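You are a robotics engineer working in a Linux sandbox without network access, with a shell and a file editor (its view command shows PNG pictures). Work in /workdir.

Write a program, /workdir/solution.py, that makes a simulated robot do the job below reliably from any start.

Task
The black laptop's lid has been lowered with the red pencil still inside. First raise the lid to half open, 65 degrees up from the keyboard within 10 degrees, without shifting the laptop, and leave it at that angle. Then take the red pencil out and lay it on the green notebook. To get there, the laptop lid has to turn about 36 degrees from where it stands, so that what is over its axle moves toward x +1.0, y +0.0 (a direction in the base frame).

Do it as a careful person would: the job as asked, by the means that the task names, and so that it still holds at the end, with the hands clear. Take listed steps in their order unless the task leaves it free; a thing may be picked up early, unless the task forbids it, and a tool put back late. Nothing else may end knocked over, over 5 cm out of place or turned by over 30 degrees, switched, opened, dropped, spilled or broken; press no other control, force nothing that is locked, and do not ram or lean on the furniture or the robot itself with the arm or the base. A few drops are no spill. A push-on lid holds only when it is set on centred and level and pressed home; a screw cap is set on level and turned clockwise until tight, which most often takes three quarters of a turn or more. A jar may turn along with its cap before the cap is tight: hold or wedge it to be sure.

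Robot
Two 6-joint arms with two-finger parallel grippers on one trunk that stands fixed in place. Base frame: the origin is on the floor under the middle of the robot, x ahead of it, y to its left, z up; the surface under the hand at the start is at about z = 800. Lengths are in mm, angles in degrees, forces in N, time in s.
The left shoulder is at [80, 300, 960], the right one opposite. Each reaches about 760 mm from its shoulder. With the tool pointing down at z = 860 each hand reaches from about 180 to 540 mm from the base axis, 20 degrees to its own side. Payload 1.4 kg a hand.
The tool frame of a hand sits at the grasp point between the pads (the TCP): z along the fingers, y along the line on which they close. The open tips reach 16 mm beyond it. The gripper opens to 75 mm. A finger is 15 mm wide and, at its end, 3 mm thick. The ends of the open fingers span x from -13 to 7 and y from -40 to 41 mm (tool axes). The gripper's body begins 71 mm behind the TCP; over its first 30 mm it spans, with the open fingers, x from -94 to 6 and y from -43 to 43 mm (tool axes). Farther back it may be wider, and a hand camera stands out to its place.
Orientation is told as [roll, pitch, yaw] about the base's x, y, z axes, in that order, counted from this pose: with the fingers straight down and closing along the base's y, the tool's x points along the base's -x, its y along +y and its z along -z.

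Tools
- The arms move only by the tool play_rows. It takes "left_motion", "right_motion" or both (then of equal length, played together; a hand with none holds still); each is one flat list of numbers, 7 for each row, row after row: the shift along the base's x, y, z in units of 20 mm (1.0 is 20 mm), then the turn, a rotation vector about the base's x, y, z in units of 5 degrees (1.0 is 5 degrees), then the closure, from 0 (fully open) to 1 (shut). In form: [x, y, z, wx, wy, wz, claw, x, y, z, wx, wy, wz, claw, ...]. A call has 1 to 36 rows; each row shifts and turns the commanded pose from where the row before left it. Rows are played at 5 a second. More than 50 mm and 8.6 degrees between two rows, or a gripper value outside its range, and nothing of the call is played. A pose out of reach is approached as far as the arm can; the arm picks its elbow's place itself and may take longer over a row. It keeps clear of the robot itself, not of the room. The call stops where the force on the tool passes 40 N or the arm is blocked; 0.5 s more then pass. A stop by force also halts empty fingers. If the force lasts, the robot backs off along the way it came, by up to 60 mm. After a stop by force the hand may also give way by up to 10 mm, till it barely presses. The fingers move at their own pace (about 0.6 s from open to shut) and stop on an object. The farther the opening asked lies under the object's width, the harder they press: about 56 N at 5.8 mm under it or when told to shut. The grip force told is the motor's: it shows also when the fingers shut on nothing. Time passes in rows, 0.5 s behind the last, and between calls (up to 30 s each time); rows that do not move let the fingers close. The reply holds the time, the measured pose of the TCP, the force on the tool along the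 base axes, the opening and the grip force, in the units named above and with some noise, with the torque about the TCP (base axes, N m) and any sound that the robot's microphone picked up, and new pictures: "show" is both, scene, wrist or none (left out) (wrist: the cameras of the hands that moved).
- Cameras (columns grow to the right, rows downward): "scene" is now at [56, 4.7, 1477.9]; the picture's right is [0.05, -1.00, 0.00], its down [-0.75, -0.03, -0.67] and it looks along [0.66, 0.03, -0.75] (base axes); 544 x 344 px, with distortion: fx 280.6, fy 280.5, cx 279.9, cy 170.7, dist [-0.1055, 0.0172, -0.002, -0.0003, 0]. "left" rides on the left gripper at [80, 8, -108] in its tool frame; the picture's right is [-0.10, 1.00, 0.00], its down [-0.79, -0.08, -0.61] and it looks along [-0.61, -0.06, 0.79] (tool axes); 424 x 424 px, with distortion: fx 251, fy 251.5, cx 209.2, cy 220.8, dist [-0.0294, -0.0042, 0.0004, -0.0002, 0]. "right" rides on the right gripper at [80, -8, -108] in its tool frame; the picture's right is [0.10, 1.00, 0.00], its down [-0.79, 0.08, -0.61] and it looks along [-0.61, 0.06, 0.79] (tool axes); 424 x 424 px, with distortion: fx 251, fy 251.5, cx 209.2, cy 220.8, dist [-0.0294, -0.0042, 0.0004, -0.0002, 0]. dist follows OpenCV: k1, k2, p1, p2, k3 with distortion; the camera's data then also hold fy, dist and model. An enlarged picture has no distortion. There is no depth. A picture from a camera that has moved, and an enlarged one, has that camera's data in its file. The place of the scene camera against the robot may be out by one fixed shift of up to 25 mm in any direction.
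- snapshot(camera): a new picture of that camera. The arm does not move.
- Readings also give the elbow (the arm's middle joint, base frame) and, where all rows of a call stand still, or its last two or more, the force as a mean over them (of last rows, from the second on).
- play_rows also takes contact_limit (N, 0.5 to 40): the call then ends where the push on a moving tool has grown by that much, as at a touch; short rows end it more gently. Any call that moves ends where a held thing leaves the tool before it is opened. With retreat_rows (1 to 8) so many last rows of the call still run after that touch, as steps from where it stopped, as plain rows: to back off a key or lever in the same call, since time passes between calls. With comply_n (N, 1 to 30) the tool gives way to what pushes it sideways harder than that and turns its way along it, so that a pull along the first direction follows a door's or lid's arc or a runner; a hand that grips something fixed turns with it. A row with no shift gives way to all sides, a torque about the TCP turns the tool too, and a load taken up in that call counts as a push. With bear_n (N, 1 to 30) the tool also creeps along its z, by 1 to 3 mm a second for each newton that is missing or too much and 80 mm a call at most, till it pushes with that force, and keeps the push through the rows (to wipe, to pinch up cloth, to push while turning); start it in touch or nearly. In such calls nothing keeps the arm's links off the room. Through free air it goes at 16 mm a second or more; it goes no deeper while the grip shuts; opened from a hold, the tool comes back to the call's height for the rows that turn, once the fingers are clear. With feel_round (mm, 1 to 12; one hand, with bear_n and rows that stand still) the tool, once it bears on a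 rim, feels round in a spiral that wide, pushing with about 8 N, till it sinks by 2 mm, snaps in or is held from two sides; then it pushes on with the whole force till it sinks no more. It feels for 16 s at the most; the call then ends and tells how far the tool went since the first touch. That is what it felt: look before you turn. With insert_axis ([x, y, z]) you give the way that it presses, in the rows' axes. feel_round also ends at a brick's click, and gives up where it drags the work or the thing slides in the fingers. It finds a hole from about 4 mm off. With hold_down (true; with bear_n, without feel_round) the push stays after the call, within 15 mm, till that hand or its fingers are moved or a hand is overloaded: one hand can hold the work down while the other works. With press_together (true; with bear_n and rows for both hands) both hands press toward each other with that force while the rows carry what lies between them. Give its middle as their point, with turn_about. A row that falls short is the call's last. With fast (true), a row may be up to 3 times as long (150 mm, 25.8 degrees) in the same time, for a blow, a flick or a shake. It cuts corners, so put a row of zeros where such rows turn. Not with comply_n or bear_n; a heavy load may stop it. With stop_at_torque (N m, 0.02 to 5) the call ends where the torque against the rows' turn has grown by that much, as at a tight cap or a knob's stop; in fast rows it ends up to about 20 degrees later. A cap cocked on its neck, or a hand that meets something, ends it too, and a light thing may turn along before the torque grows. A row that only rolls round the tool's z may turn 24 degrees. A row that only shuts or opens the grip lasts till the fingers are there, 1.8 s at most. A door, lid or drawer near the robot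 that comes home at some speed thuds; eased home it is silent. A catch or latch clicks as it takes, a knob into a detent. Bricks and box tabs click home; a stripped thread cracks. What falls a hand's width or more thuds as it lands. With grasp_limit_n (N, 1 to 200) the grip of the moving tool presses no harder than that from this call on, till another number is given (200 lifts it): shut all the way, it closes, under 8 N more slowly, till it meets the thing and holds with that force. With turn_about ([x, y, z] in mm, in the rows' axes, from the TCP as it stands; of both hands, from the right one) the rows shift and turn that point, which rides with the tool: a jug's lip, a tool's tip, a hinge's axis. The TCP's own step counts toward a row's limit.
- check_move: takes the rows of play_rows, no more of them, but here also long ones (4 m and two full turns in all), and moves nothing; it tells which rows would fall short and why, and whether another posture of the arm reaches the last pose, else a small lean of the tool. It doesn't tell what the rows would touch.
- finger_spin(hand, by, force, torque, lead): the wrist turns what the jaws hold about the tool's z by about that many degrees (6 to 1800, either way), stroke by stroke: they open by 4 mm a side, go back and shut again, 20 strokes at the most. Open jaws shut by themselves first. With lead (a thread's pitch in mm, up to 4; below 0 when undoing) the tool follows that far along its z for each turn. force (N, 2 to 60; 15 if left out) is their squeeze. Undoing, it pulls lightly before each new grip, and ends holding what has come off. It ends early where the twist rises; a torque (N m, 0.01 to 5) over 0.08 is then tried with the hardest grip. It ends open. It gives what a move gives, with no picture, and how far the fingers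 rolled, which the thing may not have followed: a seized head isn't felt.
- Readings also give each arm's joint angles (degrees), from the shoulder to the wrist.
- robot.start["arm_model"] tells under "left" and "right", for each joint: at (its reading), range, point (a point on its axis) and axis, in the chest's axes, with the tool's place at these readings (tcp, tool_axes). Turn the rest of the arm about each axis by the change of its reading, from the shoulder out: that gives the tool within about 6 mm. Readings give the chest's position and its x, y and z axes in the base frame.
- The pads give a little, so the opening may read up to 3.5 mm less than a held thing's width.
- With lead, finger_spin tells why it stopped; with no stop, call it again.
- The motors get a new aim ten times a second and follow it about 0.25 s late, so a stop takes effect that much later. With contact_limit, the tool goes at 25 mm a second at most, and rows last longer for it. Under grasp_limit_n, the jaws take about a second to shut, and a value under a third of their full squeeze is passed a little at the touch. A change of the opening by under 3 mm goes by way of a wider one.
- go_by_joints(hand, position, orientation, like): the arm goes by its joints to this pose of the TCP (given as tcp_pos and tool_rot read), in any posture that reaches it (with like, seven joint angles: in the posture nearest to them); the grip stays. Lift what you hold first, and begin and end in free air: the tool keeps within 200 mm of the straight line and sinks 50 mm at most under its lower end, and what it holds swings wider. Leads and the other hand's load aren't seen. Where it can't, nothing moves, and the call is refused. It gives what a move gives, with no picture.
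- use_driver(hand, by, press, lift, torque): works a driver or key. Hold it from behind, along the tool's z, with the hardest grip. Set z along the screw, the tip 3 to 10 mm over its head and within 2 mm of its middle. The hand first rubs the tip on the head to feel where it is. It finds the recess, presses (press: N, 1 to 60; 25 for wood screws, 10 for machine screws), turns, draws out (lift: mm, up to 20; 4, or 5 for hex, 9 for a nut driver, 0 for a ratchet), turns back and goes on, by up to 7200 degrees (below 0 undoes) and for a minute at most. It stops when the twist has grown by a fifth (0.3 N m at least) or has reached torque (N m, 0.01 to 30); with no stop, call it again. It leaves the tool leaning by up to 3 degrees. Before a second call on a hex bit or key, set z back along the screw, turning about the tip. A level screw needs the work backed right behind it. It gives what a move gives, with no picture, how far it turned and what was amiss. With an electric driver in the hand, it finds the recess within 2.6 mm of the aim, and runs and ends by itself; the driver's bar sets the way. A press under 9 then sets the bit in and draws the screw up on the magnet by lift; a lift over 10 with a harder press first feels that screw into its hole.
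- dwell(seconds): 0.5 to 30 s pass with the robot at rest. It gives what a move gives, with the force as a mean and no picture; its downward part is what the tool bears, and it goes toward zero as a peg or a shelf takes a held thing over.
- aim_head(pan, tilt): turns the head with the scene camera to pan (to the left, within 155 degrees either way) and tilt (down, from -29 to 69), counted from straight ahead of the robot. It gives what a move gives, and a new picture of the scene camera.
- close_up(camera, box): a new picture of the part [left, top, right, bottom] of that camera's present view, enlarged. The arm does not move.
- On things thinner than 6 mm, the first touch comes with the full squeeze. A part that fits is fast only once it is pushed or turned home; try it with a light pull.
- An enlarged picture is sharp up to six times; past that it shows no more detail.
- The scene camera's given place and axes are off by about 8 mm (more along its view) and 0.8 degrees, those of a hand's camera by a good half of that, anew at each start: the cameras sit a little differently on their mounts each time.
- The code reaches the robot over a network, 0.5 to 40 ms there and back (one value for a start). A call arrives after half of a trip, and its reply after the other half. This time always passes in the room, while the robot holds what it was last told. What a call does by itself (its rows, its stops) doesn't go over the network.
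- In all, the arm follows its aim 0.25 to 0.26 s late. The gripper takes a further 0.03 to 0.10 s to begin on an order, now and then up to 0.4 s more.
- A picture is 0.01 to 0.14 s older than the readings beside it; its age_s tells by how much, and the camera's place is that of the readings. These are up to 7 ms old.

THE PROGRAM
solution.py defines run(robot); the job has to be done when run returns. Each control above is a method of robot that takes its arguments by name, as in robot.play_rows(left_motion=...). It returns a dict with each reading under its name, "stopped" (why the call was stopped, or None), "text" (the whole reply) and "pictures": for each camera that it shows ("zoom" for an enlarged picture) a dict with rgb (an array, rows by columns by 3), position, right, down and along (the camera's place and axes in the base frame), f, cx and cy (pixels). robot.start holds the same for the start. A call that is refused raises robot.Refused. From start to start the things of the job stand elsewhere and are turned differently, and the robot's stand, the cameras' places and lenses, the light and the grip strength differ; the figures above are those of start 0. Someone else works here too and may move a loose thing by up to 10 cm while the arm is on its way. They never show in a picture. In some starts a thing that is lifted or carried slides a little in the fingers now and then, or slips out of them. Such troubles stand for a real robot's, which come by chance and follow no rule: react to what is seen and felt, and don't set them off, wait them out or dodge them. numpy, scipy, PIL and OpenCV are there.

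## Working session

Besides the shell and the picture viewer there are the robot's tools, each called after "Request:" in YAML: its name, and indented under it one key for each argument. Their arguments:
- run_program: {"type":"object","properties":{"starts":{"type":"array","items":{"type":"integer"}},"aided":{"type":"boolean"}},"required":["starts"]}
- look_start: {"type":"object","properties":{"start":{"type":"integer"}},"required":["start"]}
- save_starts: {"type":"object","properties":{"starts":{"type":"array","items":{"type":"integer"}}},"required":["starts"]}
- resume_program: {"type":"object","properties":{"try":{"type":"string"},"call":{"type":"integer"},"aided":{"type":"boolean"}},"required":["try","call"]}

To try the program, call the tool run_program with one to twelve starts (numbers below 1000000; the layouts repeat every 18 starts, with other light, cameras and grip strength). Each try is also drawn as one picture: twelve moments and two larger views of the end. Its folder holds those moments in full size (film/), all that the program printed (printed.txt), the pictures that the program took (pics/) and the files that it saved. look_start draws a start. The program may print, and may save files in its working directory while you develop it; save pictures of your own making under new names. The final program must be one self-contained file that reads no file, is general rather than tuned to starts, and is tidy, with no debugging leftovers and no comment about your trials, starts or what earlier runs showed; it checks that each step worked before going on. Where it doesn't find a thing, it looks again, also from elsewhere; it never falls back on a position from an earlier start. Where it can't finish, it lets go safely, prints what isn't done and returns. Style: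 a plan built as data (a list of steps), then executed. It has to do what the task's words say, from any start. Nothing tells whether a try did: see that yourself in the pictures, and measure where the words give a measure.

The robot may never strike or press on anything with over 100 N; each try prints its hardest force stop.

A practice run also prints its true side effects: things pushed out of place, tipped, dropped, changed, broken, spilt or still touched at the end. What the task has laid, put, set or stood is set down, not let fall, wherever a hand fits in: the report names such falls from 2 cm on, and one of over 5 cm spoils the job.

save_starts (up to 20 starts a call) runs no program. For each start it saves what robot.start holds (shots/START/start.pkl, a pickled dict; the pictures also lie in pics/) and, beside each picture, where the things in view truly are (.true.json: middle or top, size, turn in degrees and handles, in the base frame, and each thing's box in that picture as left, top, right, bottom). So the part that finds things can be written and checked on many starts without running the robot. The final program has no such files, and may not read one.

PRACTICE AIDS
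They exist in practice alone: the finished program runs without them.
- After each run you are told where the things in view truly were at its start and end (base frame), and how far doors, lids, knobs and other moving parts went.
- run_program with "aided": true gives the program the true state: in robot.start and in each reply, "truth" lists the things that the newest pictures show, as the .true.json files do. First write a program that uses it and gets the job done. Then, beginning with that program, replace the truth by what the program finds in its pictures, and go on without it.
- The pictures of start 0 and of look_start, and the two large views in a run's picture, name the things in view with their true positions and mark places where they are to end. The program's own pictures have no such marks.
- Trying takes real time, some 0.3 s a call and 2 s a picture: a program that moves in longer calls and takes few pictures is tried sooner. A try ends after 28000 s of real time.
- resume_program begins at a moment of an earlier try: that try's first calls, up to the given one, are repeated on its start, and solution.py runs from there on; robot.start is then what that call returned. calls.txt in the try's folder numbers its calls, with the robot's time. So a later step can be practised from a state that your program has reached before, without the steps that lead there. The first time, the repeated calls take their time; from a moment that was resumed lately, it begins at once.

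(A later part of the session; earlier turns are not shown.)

Request:
run_program:
  starts: [1008,2017,3026,4035,5044,6053,7062,8071,9080]

```text
start 1008: the program ran to its end; ended at 125 s after 78 calls; force stops 0; side effects: none; picture: runs/015_start1008/film.png
truly, at the start (base frame, mm): laptop lid middle [517.0, -110.0, 896.0], turned to 29.0 degrees (shut 0.0, open 130.0); pencil middle [430.0, -38.0, 834.0], turned 0.0 degrees; notebook middle [386.0, 236.0, 806.0], turned 79.0 degrees; right arrow key middle [480.0, -261.0, 831.0], slid to -0.0 (shut 0.0, open 2.0); down arrow key middle [480.0, -241.0, 831.0], slid to -0.0 (shut 0.0, open 2.0); touchpad menu button middle [392.0, -134.0, 831.0], slid to -0.0 (shut 0.0, open 1.0); left arrow key middle [480.0, -222.0, 831.0], slid to -0.0 (shut 0.0, open 2.0); end key middle [500.0, -261.0, 831.0], slid to -0.0 (shut 0.0, open 2.0); second control key middle [480.0, -201.0, 831.0], slid to -0.0 (shut 0.0, open 2.0); up arrow key middle [500.0, -241.0, 831.0], slid to -0.0 (shut 0.0, open 2.0); second shift key middle [500.0, -215.0, 831.0], slid to -0.0 (shut 0.0, open 2.0); menu key middle [480.0, -179.0, 831.0], slid to -0.0 (shut 0.0, open 2.0); page down key middle [519.0, -261.0, 831.0], slid to -0.0 (shut 0.0, open 2.0); flat usb plug middle [445.0, 96.0, 818.0], turned 180.0 degrees; usb stick middle [602.0, 244.0, 804.0], turned -110.0 degrees; slash key middle [500.0, -189.0, 831.0], slid to -0.0 (shut 0.0, open 2.0)
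truly, at the end (base frame, mm): laptop lid middle [574.0, -109.0, 943.0], turned to 64.0 degrees (shut 0.0, open 130.0); pencil middle [386.0, 239.0, 817.0], turned -11.0 degrees; notebook middle [386.0, 236.0, 806.0], turned 79.0 degrees; right arrow key middle [480.0, -261.0, 831.0], slid to -0.0 (shut 0.0, open 2.0); down arrow key middle [480.0, -241.0, 831.0], slid to -0.0 (shut 0.0, open 2.0); end key middle [500.0, -261.0, 831.0], slid to -0.0 (shut 0.0, open 2.0); left arrow key middle [480.0, -222.0, 831.0], slid to -0.0 (shut 0.0, open 2.0); up arrow key middle [500.0, -241.0, 831.0], slid to -0.0 (shut 0.0, open 2.0); page down key middle [519.0, -261.0, 831.0], slid to -0.0 (shut 0.0, open 2.0); memory card middle [560.0, -344.0, 821.0], turned 0.0 degrees; card reader middle [560.0, -325.0, 821.0], turned 0.0 degrees; second control key middle [480.0, -201.0, 831.0], slid to -0.0 (shut 0.0, open 2.0); touchpad menu button middle [392.0, -134.0, 831.0], slid to -0.0 (shut 0.0, open 1.0); second shift key middle [500.0, -215.0, 831.0], slid to -0.0 (shut 0.0, open 2.0); page up key middle [538.0, -261.0, 831.0], slid to -0.0 (shut 0.0, open 2.0); enter key middle [519.0, -230.0, 831.0], slid to -0.0 (shut 0.0, open 2.0)
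truly, parts that move: laptop lid turns from 0 (shut) to 130 (open) degrees: 29 at the start, 29 to 64.1 on the way, 64 at the end; right arrow key slides from 0 (shut) to 2 (open) mm: -0 at the start, -0 to -0 on the way, -0 at the end; down arrow key slides from 0 (shut) to 2 (open) mm: -0 at the start, -0 to -0 on the way, -0 at the end; touchpad menu button slides from 0 (shut) to 1 (open) mm: -0 at the start, -0 to -0 on the way, -0 at the end; left arrow key slides from 0 (shut) to 2 (open) mm: -0 at the start, -0 to -0 on the way, -0 at the end; end key slides from 0 (shut) to 2 (open) mm: -0 at the start, -0 to -0 on the way, -0 at the end; second control key slides from 0 (shut) to 2 (open) mm: -0 at the start, -0 to -0 on the way, -0 at the end; up arrow key slides from 0 (shut) to 2 (open) mm: -0 at the start, -0 to -0 on the way, -0 at the end
Done: the lid stands at 64 degrees and the pencil lies on the notebook.

start 2017: the program ran to its end; ended at 130 s after 82 calls; force stops 0; side effects: none; picture: runs/015_start2017/film.png
truly, at the start (base frame, mm): laptop lid middle [517.0, -110.0, 896.0], turned to 29.0 degrees (shut 0.0, open 130.0); pencil middle [430.0, -38.0, 834.0], turned 0.0 degrees; notebook middle [400.0, 216.0, 806.0], turned 88.0 degrees; right arrow key middle [480.0, -261.0, 831.0], slid to -0.0 (shut 0.0, open 2.0); down arrow key middle [480.0, -241.0, 831.0], slid to -0.0 (shut 0.0, open 2.0); touchpad menu button middle [392.0, -134.0, 831.0], slid to -0.0 (shut 0.0, open 1.0); left arrow key middle [480.0, -222.0, 831.0], slid to -0.0 (shut 0.0, open 2.0); end key middle [500.0, -261.0, 831.0], slid to -0.0 (shut 0.0, open 2.0); second control key middle [480.0, -201.0, 831.0], slid to -0.0 (shut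 0.0, open 2.0); up arrow key middle [500.0, -241.0, 831.0], slid to -0.0 (shut 0.0, open 2.0); second shift key middle [500.0, -215.0, 831.0], slid to -0.0 (shut 0.0, open 2.0); menu key middle [480.0, -179.0, 831.0], slid to -0.0 (shut 0.0, open 2.0); flat usb plug middle [445.0, 96.0, 818.0], turned 180.0 degrees; page down key middle [519.0, -261.0, 831.0], slid to -0.0 (shut 0.0, open 2.0); usb stick middle [602.0, 244.0, 804.0], turned -110.0 degrees; second alt key middle [480.0, -159.0, 830.0], slid to -0.0 (shut 0.0, open 2.0)
truly, at the end (base frame, mm): laptop lid middle [573.0, -110.0, 943.0], turned to 63.6 degrees (shut 0.0, open 130.0); pencil middle [395.0, 218.0, 817.0], turned -2.0 degrees; notebook middle [400.0, 216.0, 806.0], turned 88.0 degrees; right arrow key middle [480.0, -261.0, 831.0], slid to -0.0 (shut 0.0, open 2.0); down arrow key middle [480.0, -241.0, 831.0], slid to -0.0 (shut 0.0, open 2.0); end key middle [500.0, -261.0, 831.0], slid to -0.0 (shut 0.0, open 2.0); memory card middle [560.0, -344.0, 821.0], turned 0.0 degrees; left arrow key middle [480.0, -222.0, 831.0], slid to -0.0 (shut 0.0, open 2.0); up arrow key middle [500.0, -241.0, 831.0], slid to -0.0 (shut 0.0, open 2.0); page down key middle [519.0, -261.0, 831.0], slid to -0.0 (shut 0.0, open 2.0); card reader middle [560.0, -325.0, 821.0], turned 0.0 degrees; second control key middle [480.0, -201.0, 831.0], slid to -0.0 (shut 0.0, open 2.0); page up key middle [538.0, -261.0, 831.0], slid to -0.0 (shut 0.0, open 2.0); second shift key middle [500.0, -215.0, 831.0], slid to -0.0 (shut 0.0, open 2.0); enter key middle [519.0, -230.0, 831.0], slid to -0.0 (shut 0.0, open 2.0); hex key middle [580.0, -645.0, 802.0], turned -80.0 degrees
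truly, parts that move: laptop lid turns from 0 (shut) to 130 (open) degrees: 29 at the start, 29 to 63.8 on the way, 63.6 at the end; right arrow key slides from 0 (shut) to 2 (open) mm: -0 at the start, -0 to -0 on the way, -0 at the end; down arrow key slides from 0 (shut) to 2 (open) mm: -0 at the start, -0 to -0 on the way, -0 at the end; touchpad menu button slides from 0 (shut) to 1 (open) mm: -0 at the start, -0 to -0 on the way, -0 at the end; left arrow key slides from 0 (shut) to 2 (open) mm: -0 at the start, -0 to -0 on the way, -0 at the end; end key slides from 0 (shut) to 2 (open) mm: -0 at the start, -0 to -0 on the way, -0 at the end; second control key slides from 0 (shut) to 2 (open) mm: -0 at the start, -0 to -0 on the way, -0 at the end; up arrow key slides from 0 (shut) to 2 (open) mm: -0 at the start, -0 to -0 on the way, -0 at the end
Done: the lid stands at 63 degrees and the pencil lies on the notebook.

start 3026: the program ran to its end; ended at 133 s after 82 calls; force stops 0; side effects: none; picture: runs/015_start3026/film.png
truly, at the start (base frame, mm): laptop lid middle [567.0, -160.0, 897.0], turned to 29.2 degrees (shut 0.0, open 130.0); pencil middle [479.0, -88.0, 834.0], turned 0.0 degrees; notebook middle [477.0, 209.0, 806.0], turned 85.0 degrees; touchpad menu button middle [442.0, -184.0, 831.0], slid to -0.0 (shut 0.0, open 1.0); touchpad click button middle [442.0, -136.0, 830.0], slid to -0.0 (shut 0.0, open 1.0); right arrow key middle [530.0, -311.0, 831.0], slid to -0.0 (shut 0.0, open 2.0); touchpad middle [479.0, -160.0, 830.0], slid to -0.0 (shut 0.0, open 0.0); down arrow key middle [530.0, -291.0, 831.0], slid to -0.0 (shut 0.0, open 2.0); left arrow key middle [530.0, -272.0, 831.0], slid to -0.0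 (shut 0.0, open 2.0); second control key middle [530.0, -251.0, 831.0], slid to -0.0 (shut 0.0, open 2.0); menu key middle [530.0, -229.0, 831.0], slid to -0.0 (shut 0.0, open 2.0); second alt key middle [530.0, -209.0, 830.0], slid to -0.0 (shut 0.0, open 2.0); second shift key middle [550.0, -265.0, 831.0], slid to -0.0 (shut 0.0, open 2.0); space bar middle [530.0, -148.0, 830.0], slid to -0.0 (shut 0.0, open 2.0); flat usb plug middle [495.0, 46.0, 818.0], turned 180.0 degrees; laptop middle [549.0, -160.0, 817.0], turned -90.0 degrees
truly, at the end (base frame, mm): laptop lid middle [624.0, -159.0, 943.0], turned to 64.1 degrees (shut 0.0, open 130.0); pencil middle [473.0, 212.0, 817.0], turned -5.0 degrees; notebook middle [477.0, 209.0, 806.0], turned 85.0 degrees; right arrow key middle [530.0, -311.0, 831.0], slid to -0.0 (shut 0.0, open 2.0); touchpad menu button middle [442.0, -184.0, 831.0], slid to -0.0 (shut 0.0, open 1.0); down arrow key middle [530.0, -291.0, 831.0], slid to -0.0 (shut 0.0, open 2.0); left arrow key middle [530.0, -272.0, 831.0], slid to -0.0 (shut 0.0, open 2.0); end key middle [550.0, -311.0, 831.0], slid to -0.0 (shut 0.0, open 2.0); up arrow key middle [550.0, -291.0, 831.0], slid to -0.0 (shut 0.0, open 2.0); second control key middle [530.0, -251.0, 831.0], slid to -0.0 (shut 0.0, open 2.0); page down key middle [569.0, -311.0, 831.0], slid to -0.0 (shut 0.0, open 2.0); second shift key middle [550.0, -265.0, 831.0], slid to -0.0 (shut 0.0, open 2.0); menu key middle [530.0, -229.0, 831.0], slid to -0.0 (shut 0.0, open 2.0); touchpad click button middle [442.0, -135.0, 830.0], slid to -0.0 (shut 0.0, open 1.0); enter key middle [569.0, -280.0, 831.0], slid to -0.0 (shut 0.0, open 2.0); touchpad middle [479.0, -160.0, 830.0],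 slid to -0.0 (shut 0.0, open 0.0)
truly, parts that move: laptop lid turns from 0 (shut) to 130 (open) degrees: 29.2 at the start, 29.2 to 64.3 on the way, 64.1 at the end; touchpad menu button slides from 0 (shut) to 1 (open) mm: -0 at the start, -0 to -0 on the way, -0 at the end; touchpad click button slides from 0 (shut) to 1 (open) mm: -0 at the start, -0 to -0 on the way, -0 at the end; right arrow key slides from 0 (shut) to 2 (open) mm: -0 at the start, -0 to -0 on the way, -0 at the end; touchpad slides from 0 (shut) to 0 (open) mm: -0 at the start, -0 to -0 on the way, -0 at the end; down arrow key slides from 0 (shut) to 2 (open) mm: -0 at the start, -0 to -0 on the way, -0 at the end; left arrow key slides from 0 (shut) to 2 (open) mm: -0 at the start, -0 to -0 on the way, -0 at the end; second control key slides from 0 (shut) to 2 (open) mm: -0 at the start, -0 to -0 on the way, -0 at the end
Done: the lid stands at 64 degrees and the pencil lies on the notebook.

start 4035: the program ran to its end; ended at 132 s after 82 calls; force stops 0; side effects: none; picture: runs/015_start4035/film.png
truly, at the start (base frame, mm): laptop lid middle [567.0, -160.0, 896.0], turned to 29.0 degrees (shut 0.0, open 130.0); pencil middle [480.0, -88.0, 834.0], turned 0.0 degrees; notebook middle [431.0, 207.0, 806.0], turned 155.0 degrees; touchpad menu button middle [442.0, -184.0, 831.0], slid to -0.0 (shut 0.0, open 1.0); touchpad click button middle [442.0, -136.0, 830.0], slid to -0.0 (shut 0.0, open 1.0); touchpad middle [479.0, -160.0, 830.0], slid to -0.0 (shut 0.0, open 0.0); down arrow key middle [530.0, -291.0, 831.0], slid to -0.0 (shut 0.0, open 2.0); right arrow key middle [530.0, -311.0, 831.0], slid to -0.0 (shut 0.0, open 2.0); left arrow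 key middle [530.0, -272.0, 831.0], slid to -0.0 (shut 0.0, open 2.0); second control key middle [530.0, -251.0, 831.0], slid to -0.0 (shut 0.0, open 2.0); menu key middle [530.0, -229.0, 831.0], slid to -0.0 (shut 0.0, open 2.0); second alt key middle [530.0, -209.0, 830.0], slid to -0.0 (shut 0.0, open 2.0); up arrow key middle [550.0, -291.0, 831.0], slid to -0.0 (shut 0.0, open 2.0); end key middle [550.0, -311.0, 831.0], slid to -0.0 (shut 0.0, open 2.0); second shift key middle [550.0, -265.0, 831.0], slid to -0.0 (shut 0.0, open 2.0); slash key middle [550.0, -239.0, 831.0], slid to -0.0 (shut 0.0, open 2.0)
truly, at the end (base frame, mm): laptop lid middle [624.0, -159.0, 943.0], turned to 63.8 degrees (shut 0.0, open 130.0); pencil middle [427.0, 206.0, 817.0], turned 65.0 degrees; notebook middle [431.0, 207.0, 806.0], turned 155.0 degrees; right arrow key middle [530.0, -311.0, 831.0], slid to -0.0 (shut 0.0, open 2.0); down arrow key middle [530.0, -291.0, 831.0], slid to -0.0 (shut 0.0, open 2.0); end key middle [550.0, -311.0, 831.0], slid to -0.0 (shut 0.0, open 2.0); left arrow key middle [530.0, -272.0, 831.0], slid to -0.0 (shut 0.0, open 2.0); touchpad menu button middle [442.0, -184.0, 831.0], slid to -0.0 (shut 0.0, open 1.0); up arrow key middle [550.0, -291.0, 831.0], slid to -0.0 (shut 0.0, open 2.0); second control key middle [530.0, -251.0, 831.0], slid to -0.0 (shut 0.0, open 2.0); page down key middle [569.0, -311.0, 831.0], slid to -0.0 (shut 0.0, open 2.0); second shift key middle [550.0, -265.0, 831.0], slid to -0.0 (shut 0.0, open 2.0); menu key middle [530.0, -229.0, 831.0], slid to -0.0 (shut 0.0, open 2.0); enter key middle [569.0, -280.0, 831.0], slid to -0.0 (shut 0.0, open 2.0); memory card middle [610.0, -394.0, 821.0], turned 0.0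 degrees; page up key middle [588.0, -311.0, 832.0], slid to -0.0 (shut 0.0, open 2.0)
truly, parts that move: laptop lid turns from 0 (shut) to 130 (open) degrees: 29 at the start, 29 to 64 on the way, 63.8 at the end; touchpad menu button slides from 0 (shut) to 1 (open) mm: -0 at the start, -0 to -0 on the way, -0 at the end; touchpad click button slides from 0 (shut) to 1 (open) mm: -0 at the start, -0 to -0 on the way, -0 at the end; touchpad slides from 0 (shut) to 0 (open) mm: -0 at the start, -0 to -0 on the way, -0 at the end; down arrow key slides from 0 (shut) to 2 (open) mm: -0 at the start, -0 to -0 on the way, -0 at the end; right arrow key slides from 0 (shut) to 2 (open) mm: -0 at the start, -0 to -0 on the way, -0 at the end; left arrow key slides from 0 (shut) to 2 (open) mm: -0 at the start, -0 to -0 on the way, -0 at the end; second control key slides from 0 (shut) to 2 (open) mm: -0 at the start, -0 to -0 on the way, -0 at the end
Done: the lid stands at 64 degrees and the pencil lies on the notebook.

start 5044: the program ran to its end; ended at 131 s after 80 calls; force stops 0; side effects: none; picture: runs/015_start5044/film.png
truly, at the start (base frame, mm): laptop lid middle [567.0, -160.0, 897.0], turned to 29.2 degrees (shut 0.0, open 130.0); pencil middle [479.0, -88.0, 834.0], turned 0.0 degrees; notebook middle [422.0, 179.0, 806.0], turned 85.0 degrees; touchpad menu button middle [442.0, -184.0, 831.0], slid to -0.0 (shut 0.0, open 1.0); touchpad click button middle [442.0, -136.0, 830.0], slid to -0.0 (shut 0.0, open 1.0); touchpad middle [479.0, -160.0, 830.0], slid to -0.0 (shut 0.0, open 0.0); down arrow key middle [530.0, -291.0, 831.0], slid to -0.0 (shut 0.0, open 2.0); right arrow key middle [530.0, -311.0, 831.0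], slid to -0.0 (shut 0.0, open 2.0); left arrow key middle [530.0, -272.0, 831.0], slid to -0.0 (shut 0.0, open 2.0); second control key middle [530.0, -251.0, 831.0], slid to -0.0 (shut 0.0, open 2.0); menu key middle [530.0, -229.0, 831.0], slid to -0.0 (shut 0.0, open 2.0); second alt key middle [530.0, -209.0, 830.0], slid to -0.0 (shut 0.0, open 2.0); up arrow key middle [550.0, -291.0, 831.0], slid to -0.0 (shut 0.0, open 2.0); end key middle [550.0, -311.0, 831.0], slid to -0.0 (shut 0.0, open 2.0); second shift key middle [550.0, -265.0, 831.0], slid to -0.0 (shut 0.0, open 2.0); slash key middle [550.0, -239.0, 831.0], slid to -0.0 (shut 0.0, open 2.0)
truly, at the end (base frame, mm): laptop lid middle [624.0, -159.0, 943.0], turned to 64.1 degrees (shut 0.0, open 130.0); pencil middle [418.0, 181.0, 817.0], turned 10.0 degrees; notebook middle [422.0, 179.0, 806.0], turned 85.0 degrees; right arrow key middle [530.0, -311.0, 831.0], slid to -0.0 (shut 0.0, open 2.0); down arrow key middle [530.0, -291.0, 831.0], slid to -0.0 (shut 0.0, open 2.0); touchpad menu button middle [442.0, -184.0, 831.0], slid to -0.0 (shut 0.0, open 1.0); end key middle [550.0, -311.0, 831.0], slid to -0.0 (shut 0.0, open 2.0); left arrow key middle [530.0, -272.0, 831.0], slid to -0.0 (shut 0.0, open 2.0); up arrow key middle [550.0, -291.0, 831.0], slid to -0.0 (shut 0.0, open 2.0); second control key middle [530.0, -251.0, 831.0], slid to -0.0 (shut 0.0, open 2.0); page down key middle [569.0, -311.0, 831.0], slid to -0.0 (shut 0.0, open 2.0); second shift key middle [550.0, -265.0, 831.0], slid to -0.0 (shut 0.0, open 2.0); menu key middle [530.0, -229.0, 831.0], slid to -0.0 (shut 0.0, open 2.0); enter key middle [569.0, -280.0, 831.0], slid to -0.0 (shut 0.0, open 2.0); page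 up key middle [588.0, -311.0, 831.0], slid to -0.0 (shut 0.0, open 2.0); slash key middle [550.0, -239.0, 831.0], slid to -0.0 (shut 0.0, open 2.0)
truly, parts that move: laptop lid turns from 0 (shut) to 130 (open) degrees: 29.2 at the start, 29.2 to 64.3 on the way, 64.1 at the end; touchpad menu button slides from 0 (shut) to 1 (open) mm: -0 at the start, -0 to -0 on the way, -0 at the end; touchpad click button slides from 0 (shut) to 1 (open) mm: -0 at the start, -0 to -0 on the way, -0 at the end; touchpad slides from 0 (shut) to 0 (open) mm: -0 at the start, -0 to -0 on the way, -0 at the end; down arrow key slides from 0 (shut) to 2 (open) mm: -0 at the start, -0 to -0 on the way, -0 at the end; right arrow key slides from 0 (shut) to 2 (open) mm: -0 at the start, -0 to -0 on the way, -0 at the end; left arrow key slides from 0 (shut) to 2 (open) mm: -0 at the start, -0 to -0 on the way, -0 at the end; second control key slides from 0 (shut) to 2 (open) mm: -0 at the start, -0 to -0 on the way, -0 at the end
Done: the lid stands at 64 degrees and the pencil lies on the notebook.

start 6053: the program ran to its end; ended at 133 s after 82 calls; force stops 0; side effects: none; picture: runs/015_start6053/film.png
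truly, at the start (base frame, mm): laptop lid middle [567.0, -210.0, 896.0], turned to 29.0 degrees (shut 0.0, open 130.0); pencil middle [480.0, -138.0, 834.0], turned 0.0 degrees; notebook middle [430.0, 135.0, 806.0], turned -95.0 degrees; touchpad menu button middle [442.0, -234.0, 831.0], slid to -0.0 (shut 0.0, open 1.0); touchpad click button middle [442.0, -186.0, 830.0], slid to -0.0 (shut 0.0, open 1.0); touchpad middle [479.0, -210.0, 830.0], slid to -0.0 (shut 0.0, open 0.0); second control key middle [530.0, -301.0, 831.0], slid to -0.0 (shut 0.0, open 2.0); left arrow key middle [530.0, -322.0, 831.0], slid to -0.0 (shut 0.0, open 2.0); menu key middle [530.0, -279.0, 831.0], slid to -0.0 (shut 0.0, open 2.0); down arrow key middle [530.0, -341.0, 831.0], slid to -0.0 (shut 0.0, open 2.0); second alt key middle [530.0, -259.0, 830.0], slid to -0.0 (shut 0.0, open 2.0); right arrow key middle [530.0, -361.0, 831.0], slid to -0.0 (shut 0.0, open 2.0); slash key middle [550.0, -289.0, 831.0], slid to -0.0 (shut 0.0, open 2.0); second shift key middle [550.0, -315.0, 831.0], slid to -0.0 (shut 0.0, open 2.0); full stop key middle [550.0, -270.0, 831.0], slid to -0.0 (shut 0.0, open 2.0); space bar middle [530.0, -198.0, 830.0], slid to -0.0 (shut 0.0, open 2.0)
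truly, at the end (base frame, mm): laptop lid middle [624.0, -209.0, 943.0], turned to 63.9 degrees (shut 0.0, open 130.0); pencil middle [427.0, 133.0, 817.0], turned -5.0 degrees; notebook middle [430.0, 135.0, 806.0], turned -95.0 degrees; right arrow key middle [530.0, -361.0, 831.0], slid to -0.0 (shut 0.0, open 2.0); touchpad menu button middle [442.0, -234.0, 831.0], slid to -0.0 (shut 0.0, open 1.0); down arrow key middle [530.0, -341.0, 831.0], slid to -0.0 (shut 0.0, open 2.0); left arrow key middle [530.0, -322.0, 831.0], slid to -0.0 (shut 0.0, open 2.0); end key middle [550.0, -361.0, 831.0], slid to -0.0 (shut 0.0, open 2.0); second control key middle [530.0, -301.0, 831.0], slid to -0.0 (shut 0.0, open 2.0); up arrow key middle [550.0, -341.0, 831.0], slid to -0.0 (shut 0.0, open 2.0); second shift key middle [550.0, -315.0, 831.0], slid to -0.0 (shut 0.0, open 2.0); menu key middle [530.0, -279.0, 831.0], slid to -0.0 (shut 0.0, open 2.0); page down key middle [569.0, -361.0, 831.0], slid to -0.0 (shut 0.0, open 2.0); touchpad click button middle [442.0, -186.0, 830.0], slid to -0.0 (shut 0.0, open 1.0); touchpad middle [479.0, -210.0, 830.0], slid to -0.0 (shut 0.0, open 0.0); enter key middle [569.0, -330.0, 831.0], slid to -0.0 (shut 0.0, open 2.0)
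truly, parts that move: laptop lid turns from 0 (shut) to 130 (open) degrees: 29 at the start, 29 to 64 on the way, 63.9 at the end; touchpad menu button slides from 0 (shut) to 1 (open) mm: -0 at the start, -0 to -0 on the way, -0 at the end; touchpad click button slides from 0 (shut) to 1 (open) mm: -0 at the start, -0 to -0 on the way, -0 at the end; touchpad slides from 0 (shut) to 0 (open) mm: -0 at the start, -0 to -0 on the way, -0 at the end; second control key slides from 0 (shut) to 2 (open) mm: -0 at the start, -0 to -0 on the way, -0 at the end; left arrow key slides from 0 (shut) to 2 (open) mm: -0 at the start, -0 to -0 on the way, -0 at the end; menu key slides from 0 (shut) to 2 (open) mm: -0 at the start, -0 to -0 on the way, -0 at the end; down arrow key slides from 0 (shut) to 2 (open) mm: -0 at the start, -0 to -0 on the way, -0 at the end
Done: the lid stands at 64 degrees and the pencil lies on the notebook.

start 7062: the program ran to its end; ended at 133 s after 83 calls; force stops 0; side effects: none; picture: runs/015_start7062/film.png
truly, at the start (base frame, mm): laptop lid middle [567.0, -210.0, 896.0], turned to 29.0 degrees (shut 0.0, open 130.0); pencil middle [480.0, -138.0, 834.0], turned 0.0 degrees; notebook middle [445.0, 146.0, 806.0], turned 86.0 degrees; touchpad menu button middle [442.0, -234.0, 831.0], slid to -0.0 (shut 0.0, open 1.0); touchpad click button middle [442.0, -186.0, 830.0], slid to -0.0 (shut 0.0, open 1.0); touchpad middle [479.0, -210.0, 830.0], slid to -0.0 (shut 0.0, open 0.0); second control key middle [530.0, -301.0, 831.0], slid to -0.0 (shut 0.0, open 2.0); left arrow key middle [530.0, -322.0, 831.0], slid to -0.0 (shut 0.0, open 2.0); menu key middle [530.0, -279.0, 831.0], slid to -0.0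 (shut 0.0, open 2.0); down arrow key middle [530.0, -341.0, 831.0], slid to -0.0 (shut 0.0, open 2.0); second alt key middle [530.0, -259.0, 830.0], slid to -0.0 (shut 0.0, open 2.0); right arrow key middle [530.0, -361.0, 831.0], slid to -0.0 (shut 0.0, open 2.0); full stop key middle [550.0, -270.0, 831.0], slid to -0.0 (shut 0.0, open 2.0); space bar middle [530.0, -198.0, 830.0], slid to -0.0 (shut 0.0, open 2.0); comma key middle [550.0, -251.0, 831.0], slid to -0.0 (shut 0.0, open 2.0); letter m key middle [550.0, -232.0, 830.0], slid to -0.0 (shut 0.0, open 2.0)
truly, at the end (base frame, mm): laptop lid middle [624.0, -210.0, 944.0], turned to 64.1 degrees (shut 0.0, open 130.0); pencil middle [440.0, 150.0, 817.0], turned 10.0 degrees; notebook middle [445.0, 146.0, 806.0], turned 86.0 degrees; right arrow key middle [530.0, -361.0, 831.0], slid to -0.0 (shut 0.0, open 2.0); down arrow key middle [530.0, -341.0, 831.0], slid to -0.0 (shut 0.0, open 2.0); touchpad menu button middle [442.0, -234.0, 831.0], slid to -0.0 (shut 0.0, open 1.0); left arrow key middle [530.0, -322.0, 831.0], slid to -0.0 (shut 0.0, open 2.0); end key middle [550.0, -361.0, 831.0], slid to -0.0 (shut 0.0, open 2.0); up arrow key middle [550.0, -341.0, 831.0], slid to -0.0 (shut 0.0, open 2.0); second control key middle [530.0, -301.0, 831.0], slid to -0.0 (shut 0.0, open 2.0); page down key middle [569.0, -361.0, 831.0], slid to -0.0 (shut 0.0, open 2.0); second shift key middle [550.0, -315.0, 831.0], slid to -0.0 (shut 0.0, open 2.0); menu key middle [530.0, -279.0, 831.0], slid to -0.0 (shut 0.0, open 2.0); enter key middle [569.0, -330.0, 831.0], slid to -0.0 (shut 0.0, open 2.0); touchpad click button middle [442.0, -186.0, 830.0], slid to -0.0 (shut 0.0, open 1.0); touchpad middle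 [479.0, -210.0, 830.0], slid to -0.0 (shut 0.0, open 0.0)
truly, parts that move: laptop lid turns from 0 (shut) to 130 (open) degrees: 29 at the start, 29 to 64.2 on the way, 64.1 at the end; touchpad menu button slides from 0 (shut) to 1 (open) mm: -0 at the start, -0 to -0 on the way, -0 at the end; touchpad click button slides from 0 (shut) to 1 (open) mm: -0 at the start, -0 to -0 on the way, -0 at the end; touchpad slides from 0 (shut) to 0 (open) mm: -0 at the start, -0 to -0 on the way, -0 at the end; second control key slides from 0 (shut) to 2 (open) mm: -0 at the start, -0 to -0 on the way, -0 at the end; left arrow key slides from 0 (shut) to 2 (open) mm: -0 at the start, -0 to -0 on the way, -0 at the end; menu key slides from 0 (shut) to 2 (open) mm: -0 at the start, -0 to -0 on the way, -0 at the end; down arrow key slides from 0 (shut) to 2 (open) mm: -0 at the start, -0 to -0 on the way, -0 at the end
Done: the lid stands at 64 degrees and the pencil lies on the notebook.

start 8071: the program ran to its end; ended at 137 s after 86 calls; force stops 0; side effects: none; picture: runs/015_start8071/film.png
truly, at the start (base frame, mm): laptop lid middle [517.0, -160.0, 896.0], turned to 29.0 degrees (shut 0.0, open 130.0); pencil middle [430.0, -88.0, 834.0], turned 0.0 degrees; notebook middle [342.0, 208.0, 806.0], turned 176.0 degrees; touchpad menu button middle [392.0, -184.0, 831.0], slid to -0.0 (shut 0.0, open 1.0); right arrow key middle [480.0, -311.0, 831.0], slid to -0.0 (shut 0.0, open 2.0); down arrow key middle [480.0, -291.0, 831.0], slid to -0.0 (shut 0.0, open 2.0); left arrow key middle [480.0, -272.0, 831.0], slid to -0.0 (shut 0.0, open 2.0); second control key middle [480.0, -251.0, 831.0], slid to -0.0 (shut 0.0, open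 2.0); touchpad click button middle [392.0, -136.0, 830.0], slid to -0.0 (shut 0.0, open 1.0); touchpad middle [429.0, -160.0, 830.0], slid to -0.0 (shut 0.0, open 0.0); menu key middle [480.0, -229.0, 831.0], slid to -0.0 (shut 0.0, open 2.0); up arrow key middle [500.0, -291.0, 831.0], slid to -0.0 (shut 0.0, open 2.0); second shift key middle [500.0, -265.0, 831.0], slid to -0.0 (shut 0.0, open 2.0); second alt key middle [480.0, -209.0, 830.0], slid to -0.0 (shut 0.0, open 2.0); slash key middle [500.0, -239.0, 831.0], slid to -0.0 (shut 0.0, open 2.0); full stop key middle [500.0, -220.0, 831.0], slid to -0.0 (shut 0.0, open 2.0)
truly, at the end (base frame, mm): laptop lid middle [574.0, -159.0, 943.0], turned to 64.2 degrees (shut 0.0, open 130.0); pencil middle [339.0, 200.0, 817.0], turned 86.0 degrees; notebook middle [342.0, 208.0, 806.0], turned 176.0 degrees; right arrow key middle [480.0, -311.0, 831.0], slid to -0.0 (shut 0.0, open 2.0); down arrow key middle [480.0, -291.0, 831.0], slid to -0.0 (shut 0.0, open 2.0); end key middle [500.0, -311.0, 831.0], slid to -0.0 (shut 0.0, open 2.0); left arrow key middle [480.0, -272.0, 831.0], slid to -0.0 (shut 0.0, open 2.0); touchpad menu button middle [392.0, -184.0, 831.0], slid to -0.0 (shut 0.0, open 1.0); up arrow key middle [500.0, -291.0, 831.0], slid to -0.0 (shut 0.0, open 2.0); second control key middle [480.0, -251.0, 831.0], slid to -0.0 (shut 0.0, open 2.0); page down key middle [519.0, -311.0, 831.0], slid to -0.0 (shut 0.0, open 2.0); second shift key middle [500.0, -265.0, 831.0], slid to -0.0 (shut 0.0, open 2.0); menu key middle [480.0, -229.0, 831.0], slid to -0.0 (shut 0.0, open 2.0); enter key middle [519.0, -280.0, 831.0], slid to -0.0 (shut 0.0, open 2.0); page up key middle [538.0, -311.0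, 831.0], slid to -0.0 (shut 0.0, open 2.0); memory card middle [560.0, -394.0, 821.0], turned 0.0 degrees
truly, parts that move: laptop lid turns from 0 (shut) to 130 (open) degrees: 29 at the start, 29 to 64.3 on the way, 64.2 at the end; touchpad menu button slides from 0 (shut) to 1 (open) mm: -0 at the start, -0 to -0 on the way, -0 at the end; right arrow key slides from 0 (shut) to 2 (open) mm: -0 at the start, -0 to -0 on the way, -0 at the end; down arrow key slides from 0 (shut) to 2 (open) mm: -0 at the start, -0 to -0 on the way, -0 at the end; left arrow key slides from 0 (shut) to 2 (open) mm: -0 at the start, -0 to -0 on the way, -0 at the end; second control key slides from 0 (shut) to 2 (open) mm: -0 at the start, -0 to -0 on the way, -0 at the end; touchpad click button slides from 0 (shut) to 1 (open) mm: -0 at the start, -0 to -0 on the way, -0 at the end; touchpad slides from 0 (shut) to 0 (open) mm: -0 at the start, -0 to -0 on the way, -0 at the end
Done: the lid stands at 64 degrees and the pencil lies on the notebook.

start 9080: the program ran to its end; ended at 136 s after 84 calls; force stops 0; side effects: none; picture: runs/015_start9080/film.png
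truly, at the start (base frame, mm): laptop lid middle [567.0, -160.0, 896.0], turned to 29.0 degrees (shut 0.0, open 130.0); pencil middle [480.0, -88.0, 834.0], turned 0.0 degrees; notebook middle [447.0, 209.0, 806.0], turned -65.0 degrees; touchpad menu button middle [442.0, -184.0, 831.0], slid to -0.0 (shut 0.0, open 1.0); touchpad click button middle [442.0, -136.0, 830.0], slid to -0.0 (shut 0.0, open 1.0); touchpad middle [479.0, -160.0, 830.0], slid to -0.0 (shut 0.0, open 0.0); down arrow key middle [530.0, -291.0, 831.0], slid to -0.0 (shut 0.0, open 2.0); right arrow key middle [530.0, -311.0, 831.0], slid to -0.0 (shut 0.0, open 2.0); left arrow key middle [530.0, -272.0, 831.0], slid to -0.0 (shut 0.0, open 2.0); second control key middle [530.0, -251.0, 831.0], slid to -0.0 (shut 0.0, open 2.0); menu key middle [530.0, -229.0, 831.0], slid to -0.0 (shut 0.0, open 2.0); second alt key middle [530.0, -209.0, 830.0], slid to -0.0 (shut 0.0, open 2.0); up arrow key middle [550.0, -291.0, 831.0], slid to -0.0 (shut 0.0, open 2.0); end key middle [550.0, -311.0, 831.0], slid to -0.0 (shut 0.0, open 2.0); second shift key middle [550.0, -265.0, 831.0], slid to -0.0 (shut 0.0, open 2.0); slash key middle [550.0, -239.0, 831.0], slid to -0.0 (shut 0.0, open 2.0)
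truly, at the end (base frame, mm): laptop lid middle [625.0, -159.0, 944.0], turned to 64.4 degrees (shut 0.0, open 130.0); pencil middle [442.0, 205.0, 817.0], turned 41.0 degrees; notebook middle [447.0, 209.0, 806.0], turned -65.0 degrees; right arrow key middle [530.0, -311.0, 831.0], slid to -0.0 (shut 0.0, open 2.0); down arrow key middle [530.0, -291.0, 831.0], slid to -0.0 (shut 0.0, open 2.0); end key middle [550.0, -311.0, 831.0], slid to -0.0 (shut 0.0, open 2.0); left arrow key middle [530.0, -272.0, 831.0], slid to -0.0 (shut 0.0, open 2.0); touchpad menu button middle [442.0, -184.0, 831.0], slid to -0.0 (shut 0.0, open 1.0); up arrow key middle [550.0, -291.0, 831.0], slid to -0.0 (shut 0.0, open 2.0); page down key middle [569.0, -311.0, 831.0], slid to -0.0 (shut 0.0, open 2.0); second control key middle [530.0, -251.0, 831.0], slid to -0.0 (shut 0.0, open 2.0); second shift key middle [550.0, -265.0, 831.0], slid to -0.0 (shut 0.0, open 2.0); memory card middle [610.0, -394.0, 821.0], turned 0.0 degrees; menu key middle [530.0, -229.0, 831.0], slid to -0.0 (shut 0.0, open 2.0); enter key middle [569.0, -280.0, 831.0], slid to -0.0 (shut 0.0, open 2.0); page up key middle [588.0, -311.0, 831.0], slid to -0.0 (shut 0.0, open 2.0)
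truly, parts that move: laptop lid turns from 0 (shut) to 130 (open) degrees: 29 at the start, 29 to 64.5 on the way, 64.4 at the end; touchpad menu button slides from 0 (shut) to 1 (open) mm: -0 at the start, -0 to -0 on the way, -0 at the end; touchpad click button slides from 0 (shut) to 1 (open) mm: -0 at the start, -0 to -0 on the way, -0 at the end; touchpad slides from 0 (shut) to 0 (open) mm: -0 at the start, -0 to -0 on the way, -0 at the end; down arrow key slides from 0 (shut) to 2 (open) mm: -0 at the start, -0 to -0 on the way, -0 at the end; right arrow key slides from 0 (shut) to 2 (open) mm: -0 at the start, -0 to -0 on the way, -0 at the end; left arrow key slides from 0 (shut) to 2 (open) mm: -0 at the start, -0 to -0 on the way, -0 at the end; second control key slides from 0 (shut) to 2 (open) mm: -0 at the start, -0 to -0 on the way, -0 at the end
Done: the lid stands at 64 degrees and the pencil lies on the notebook.
```

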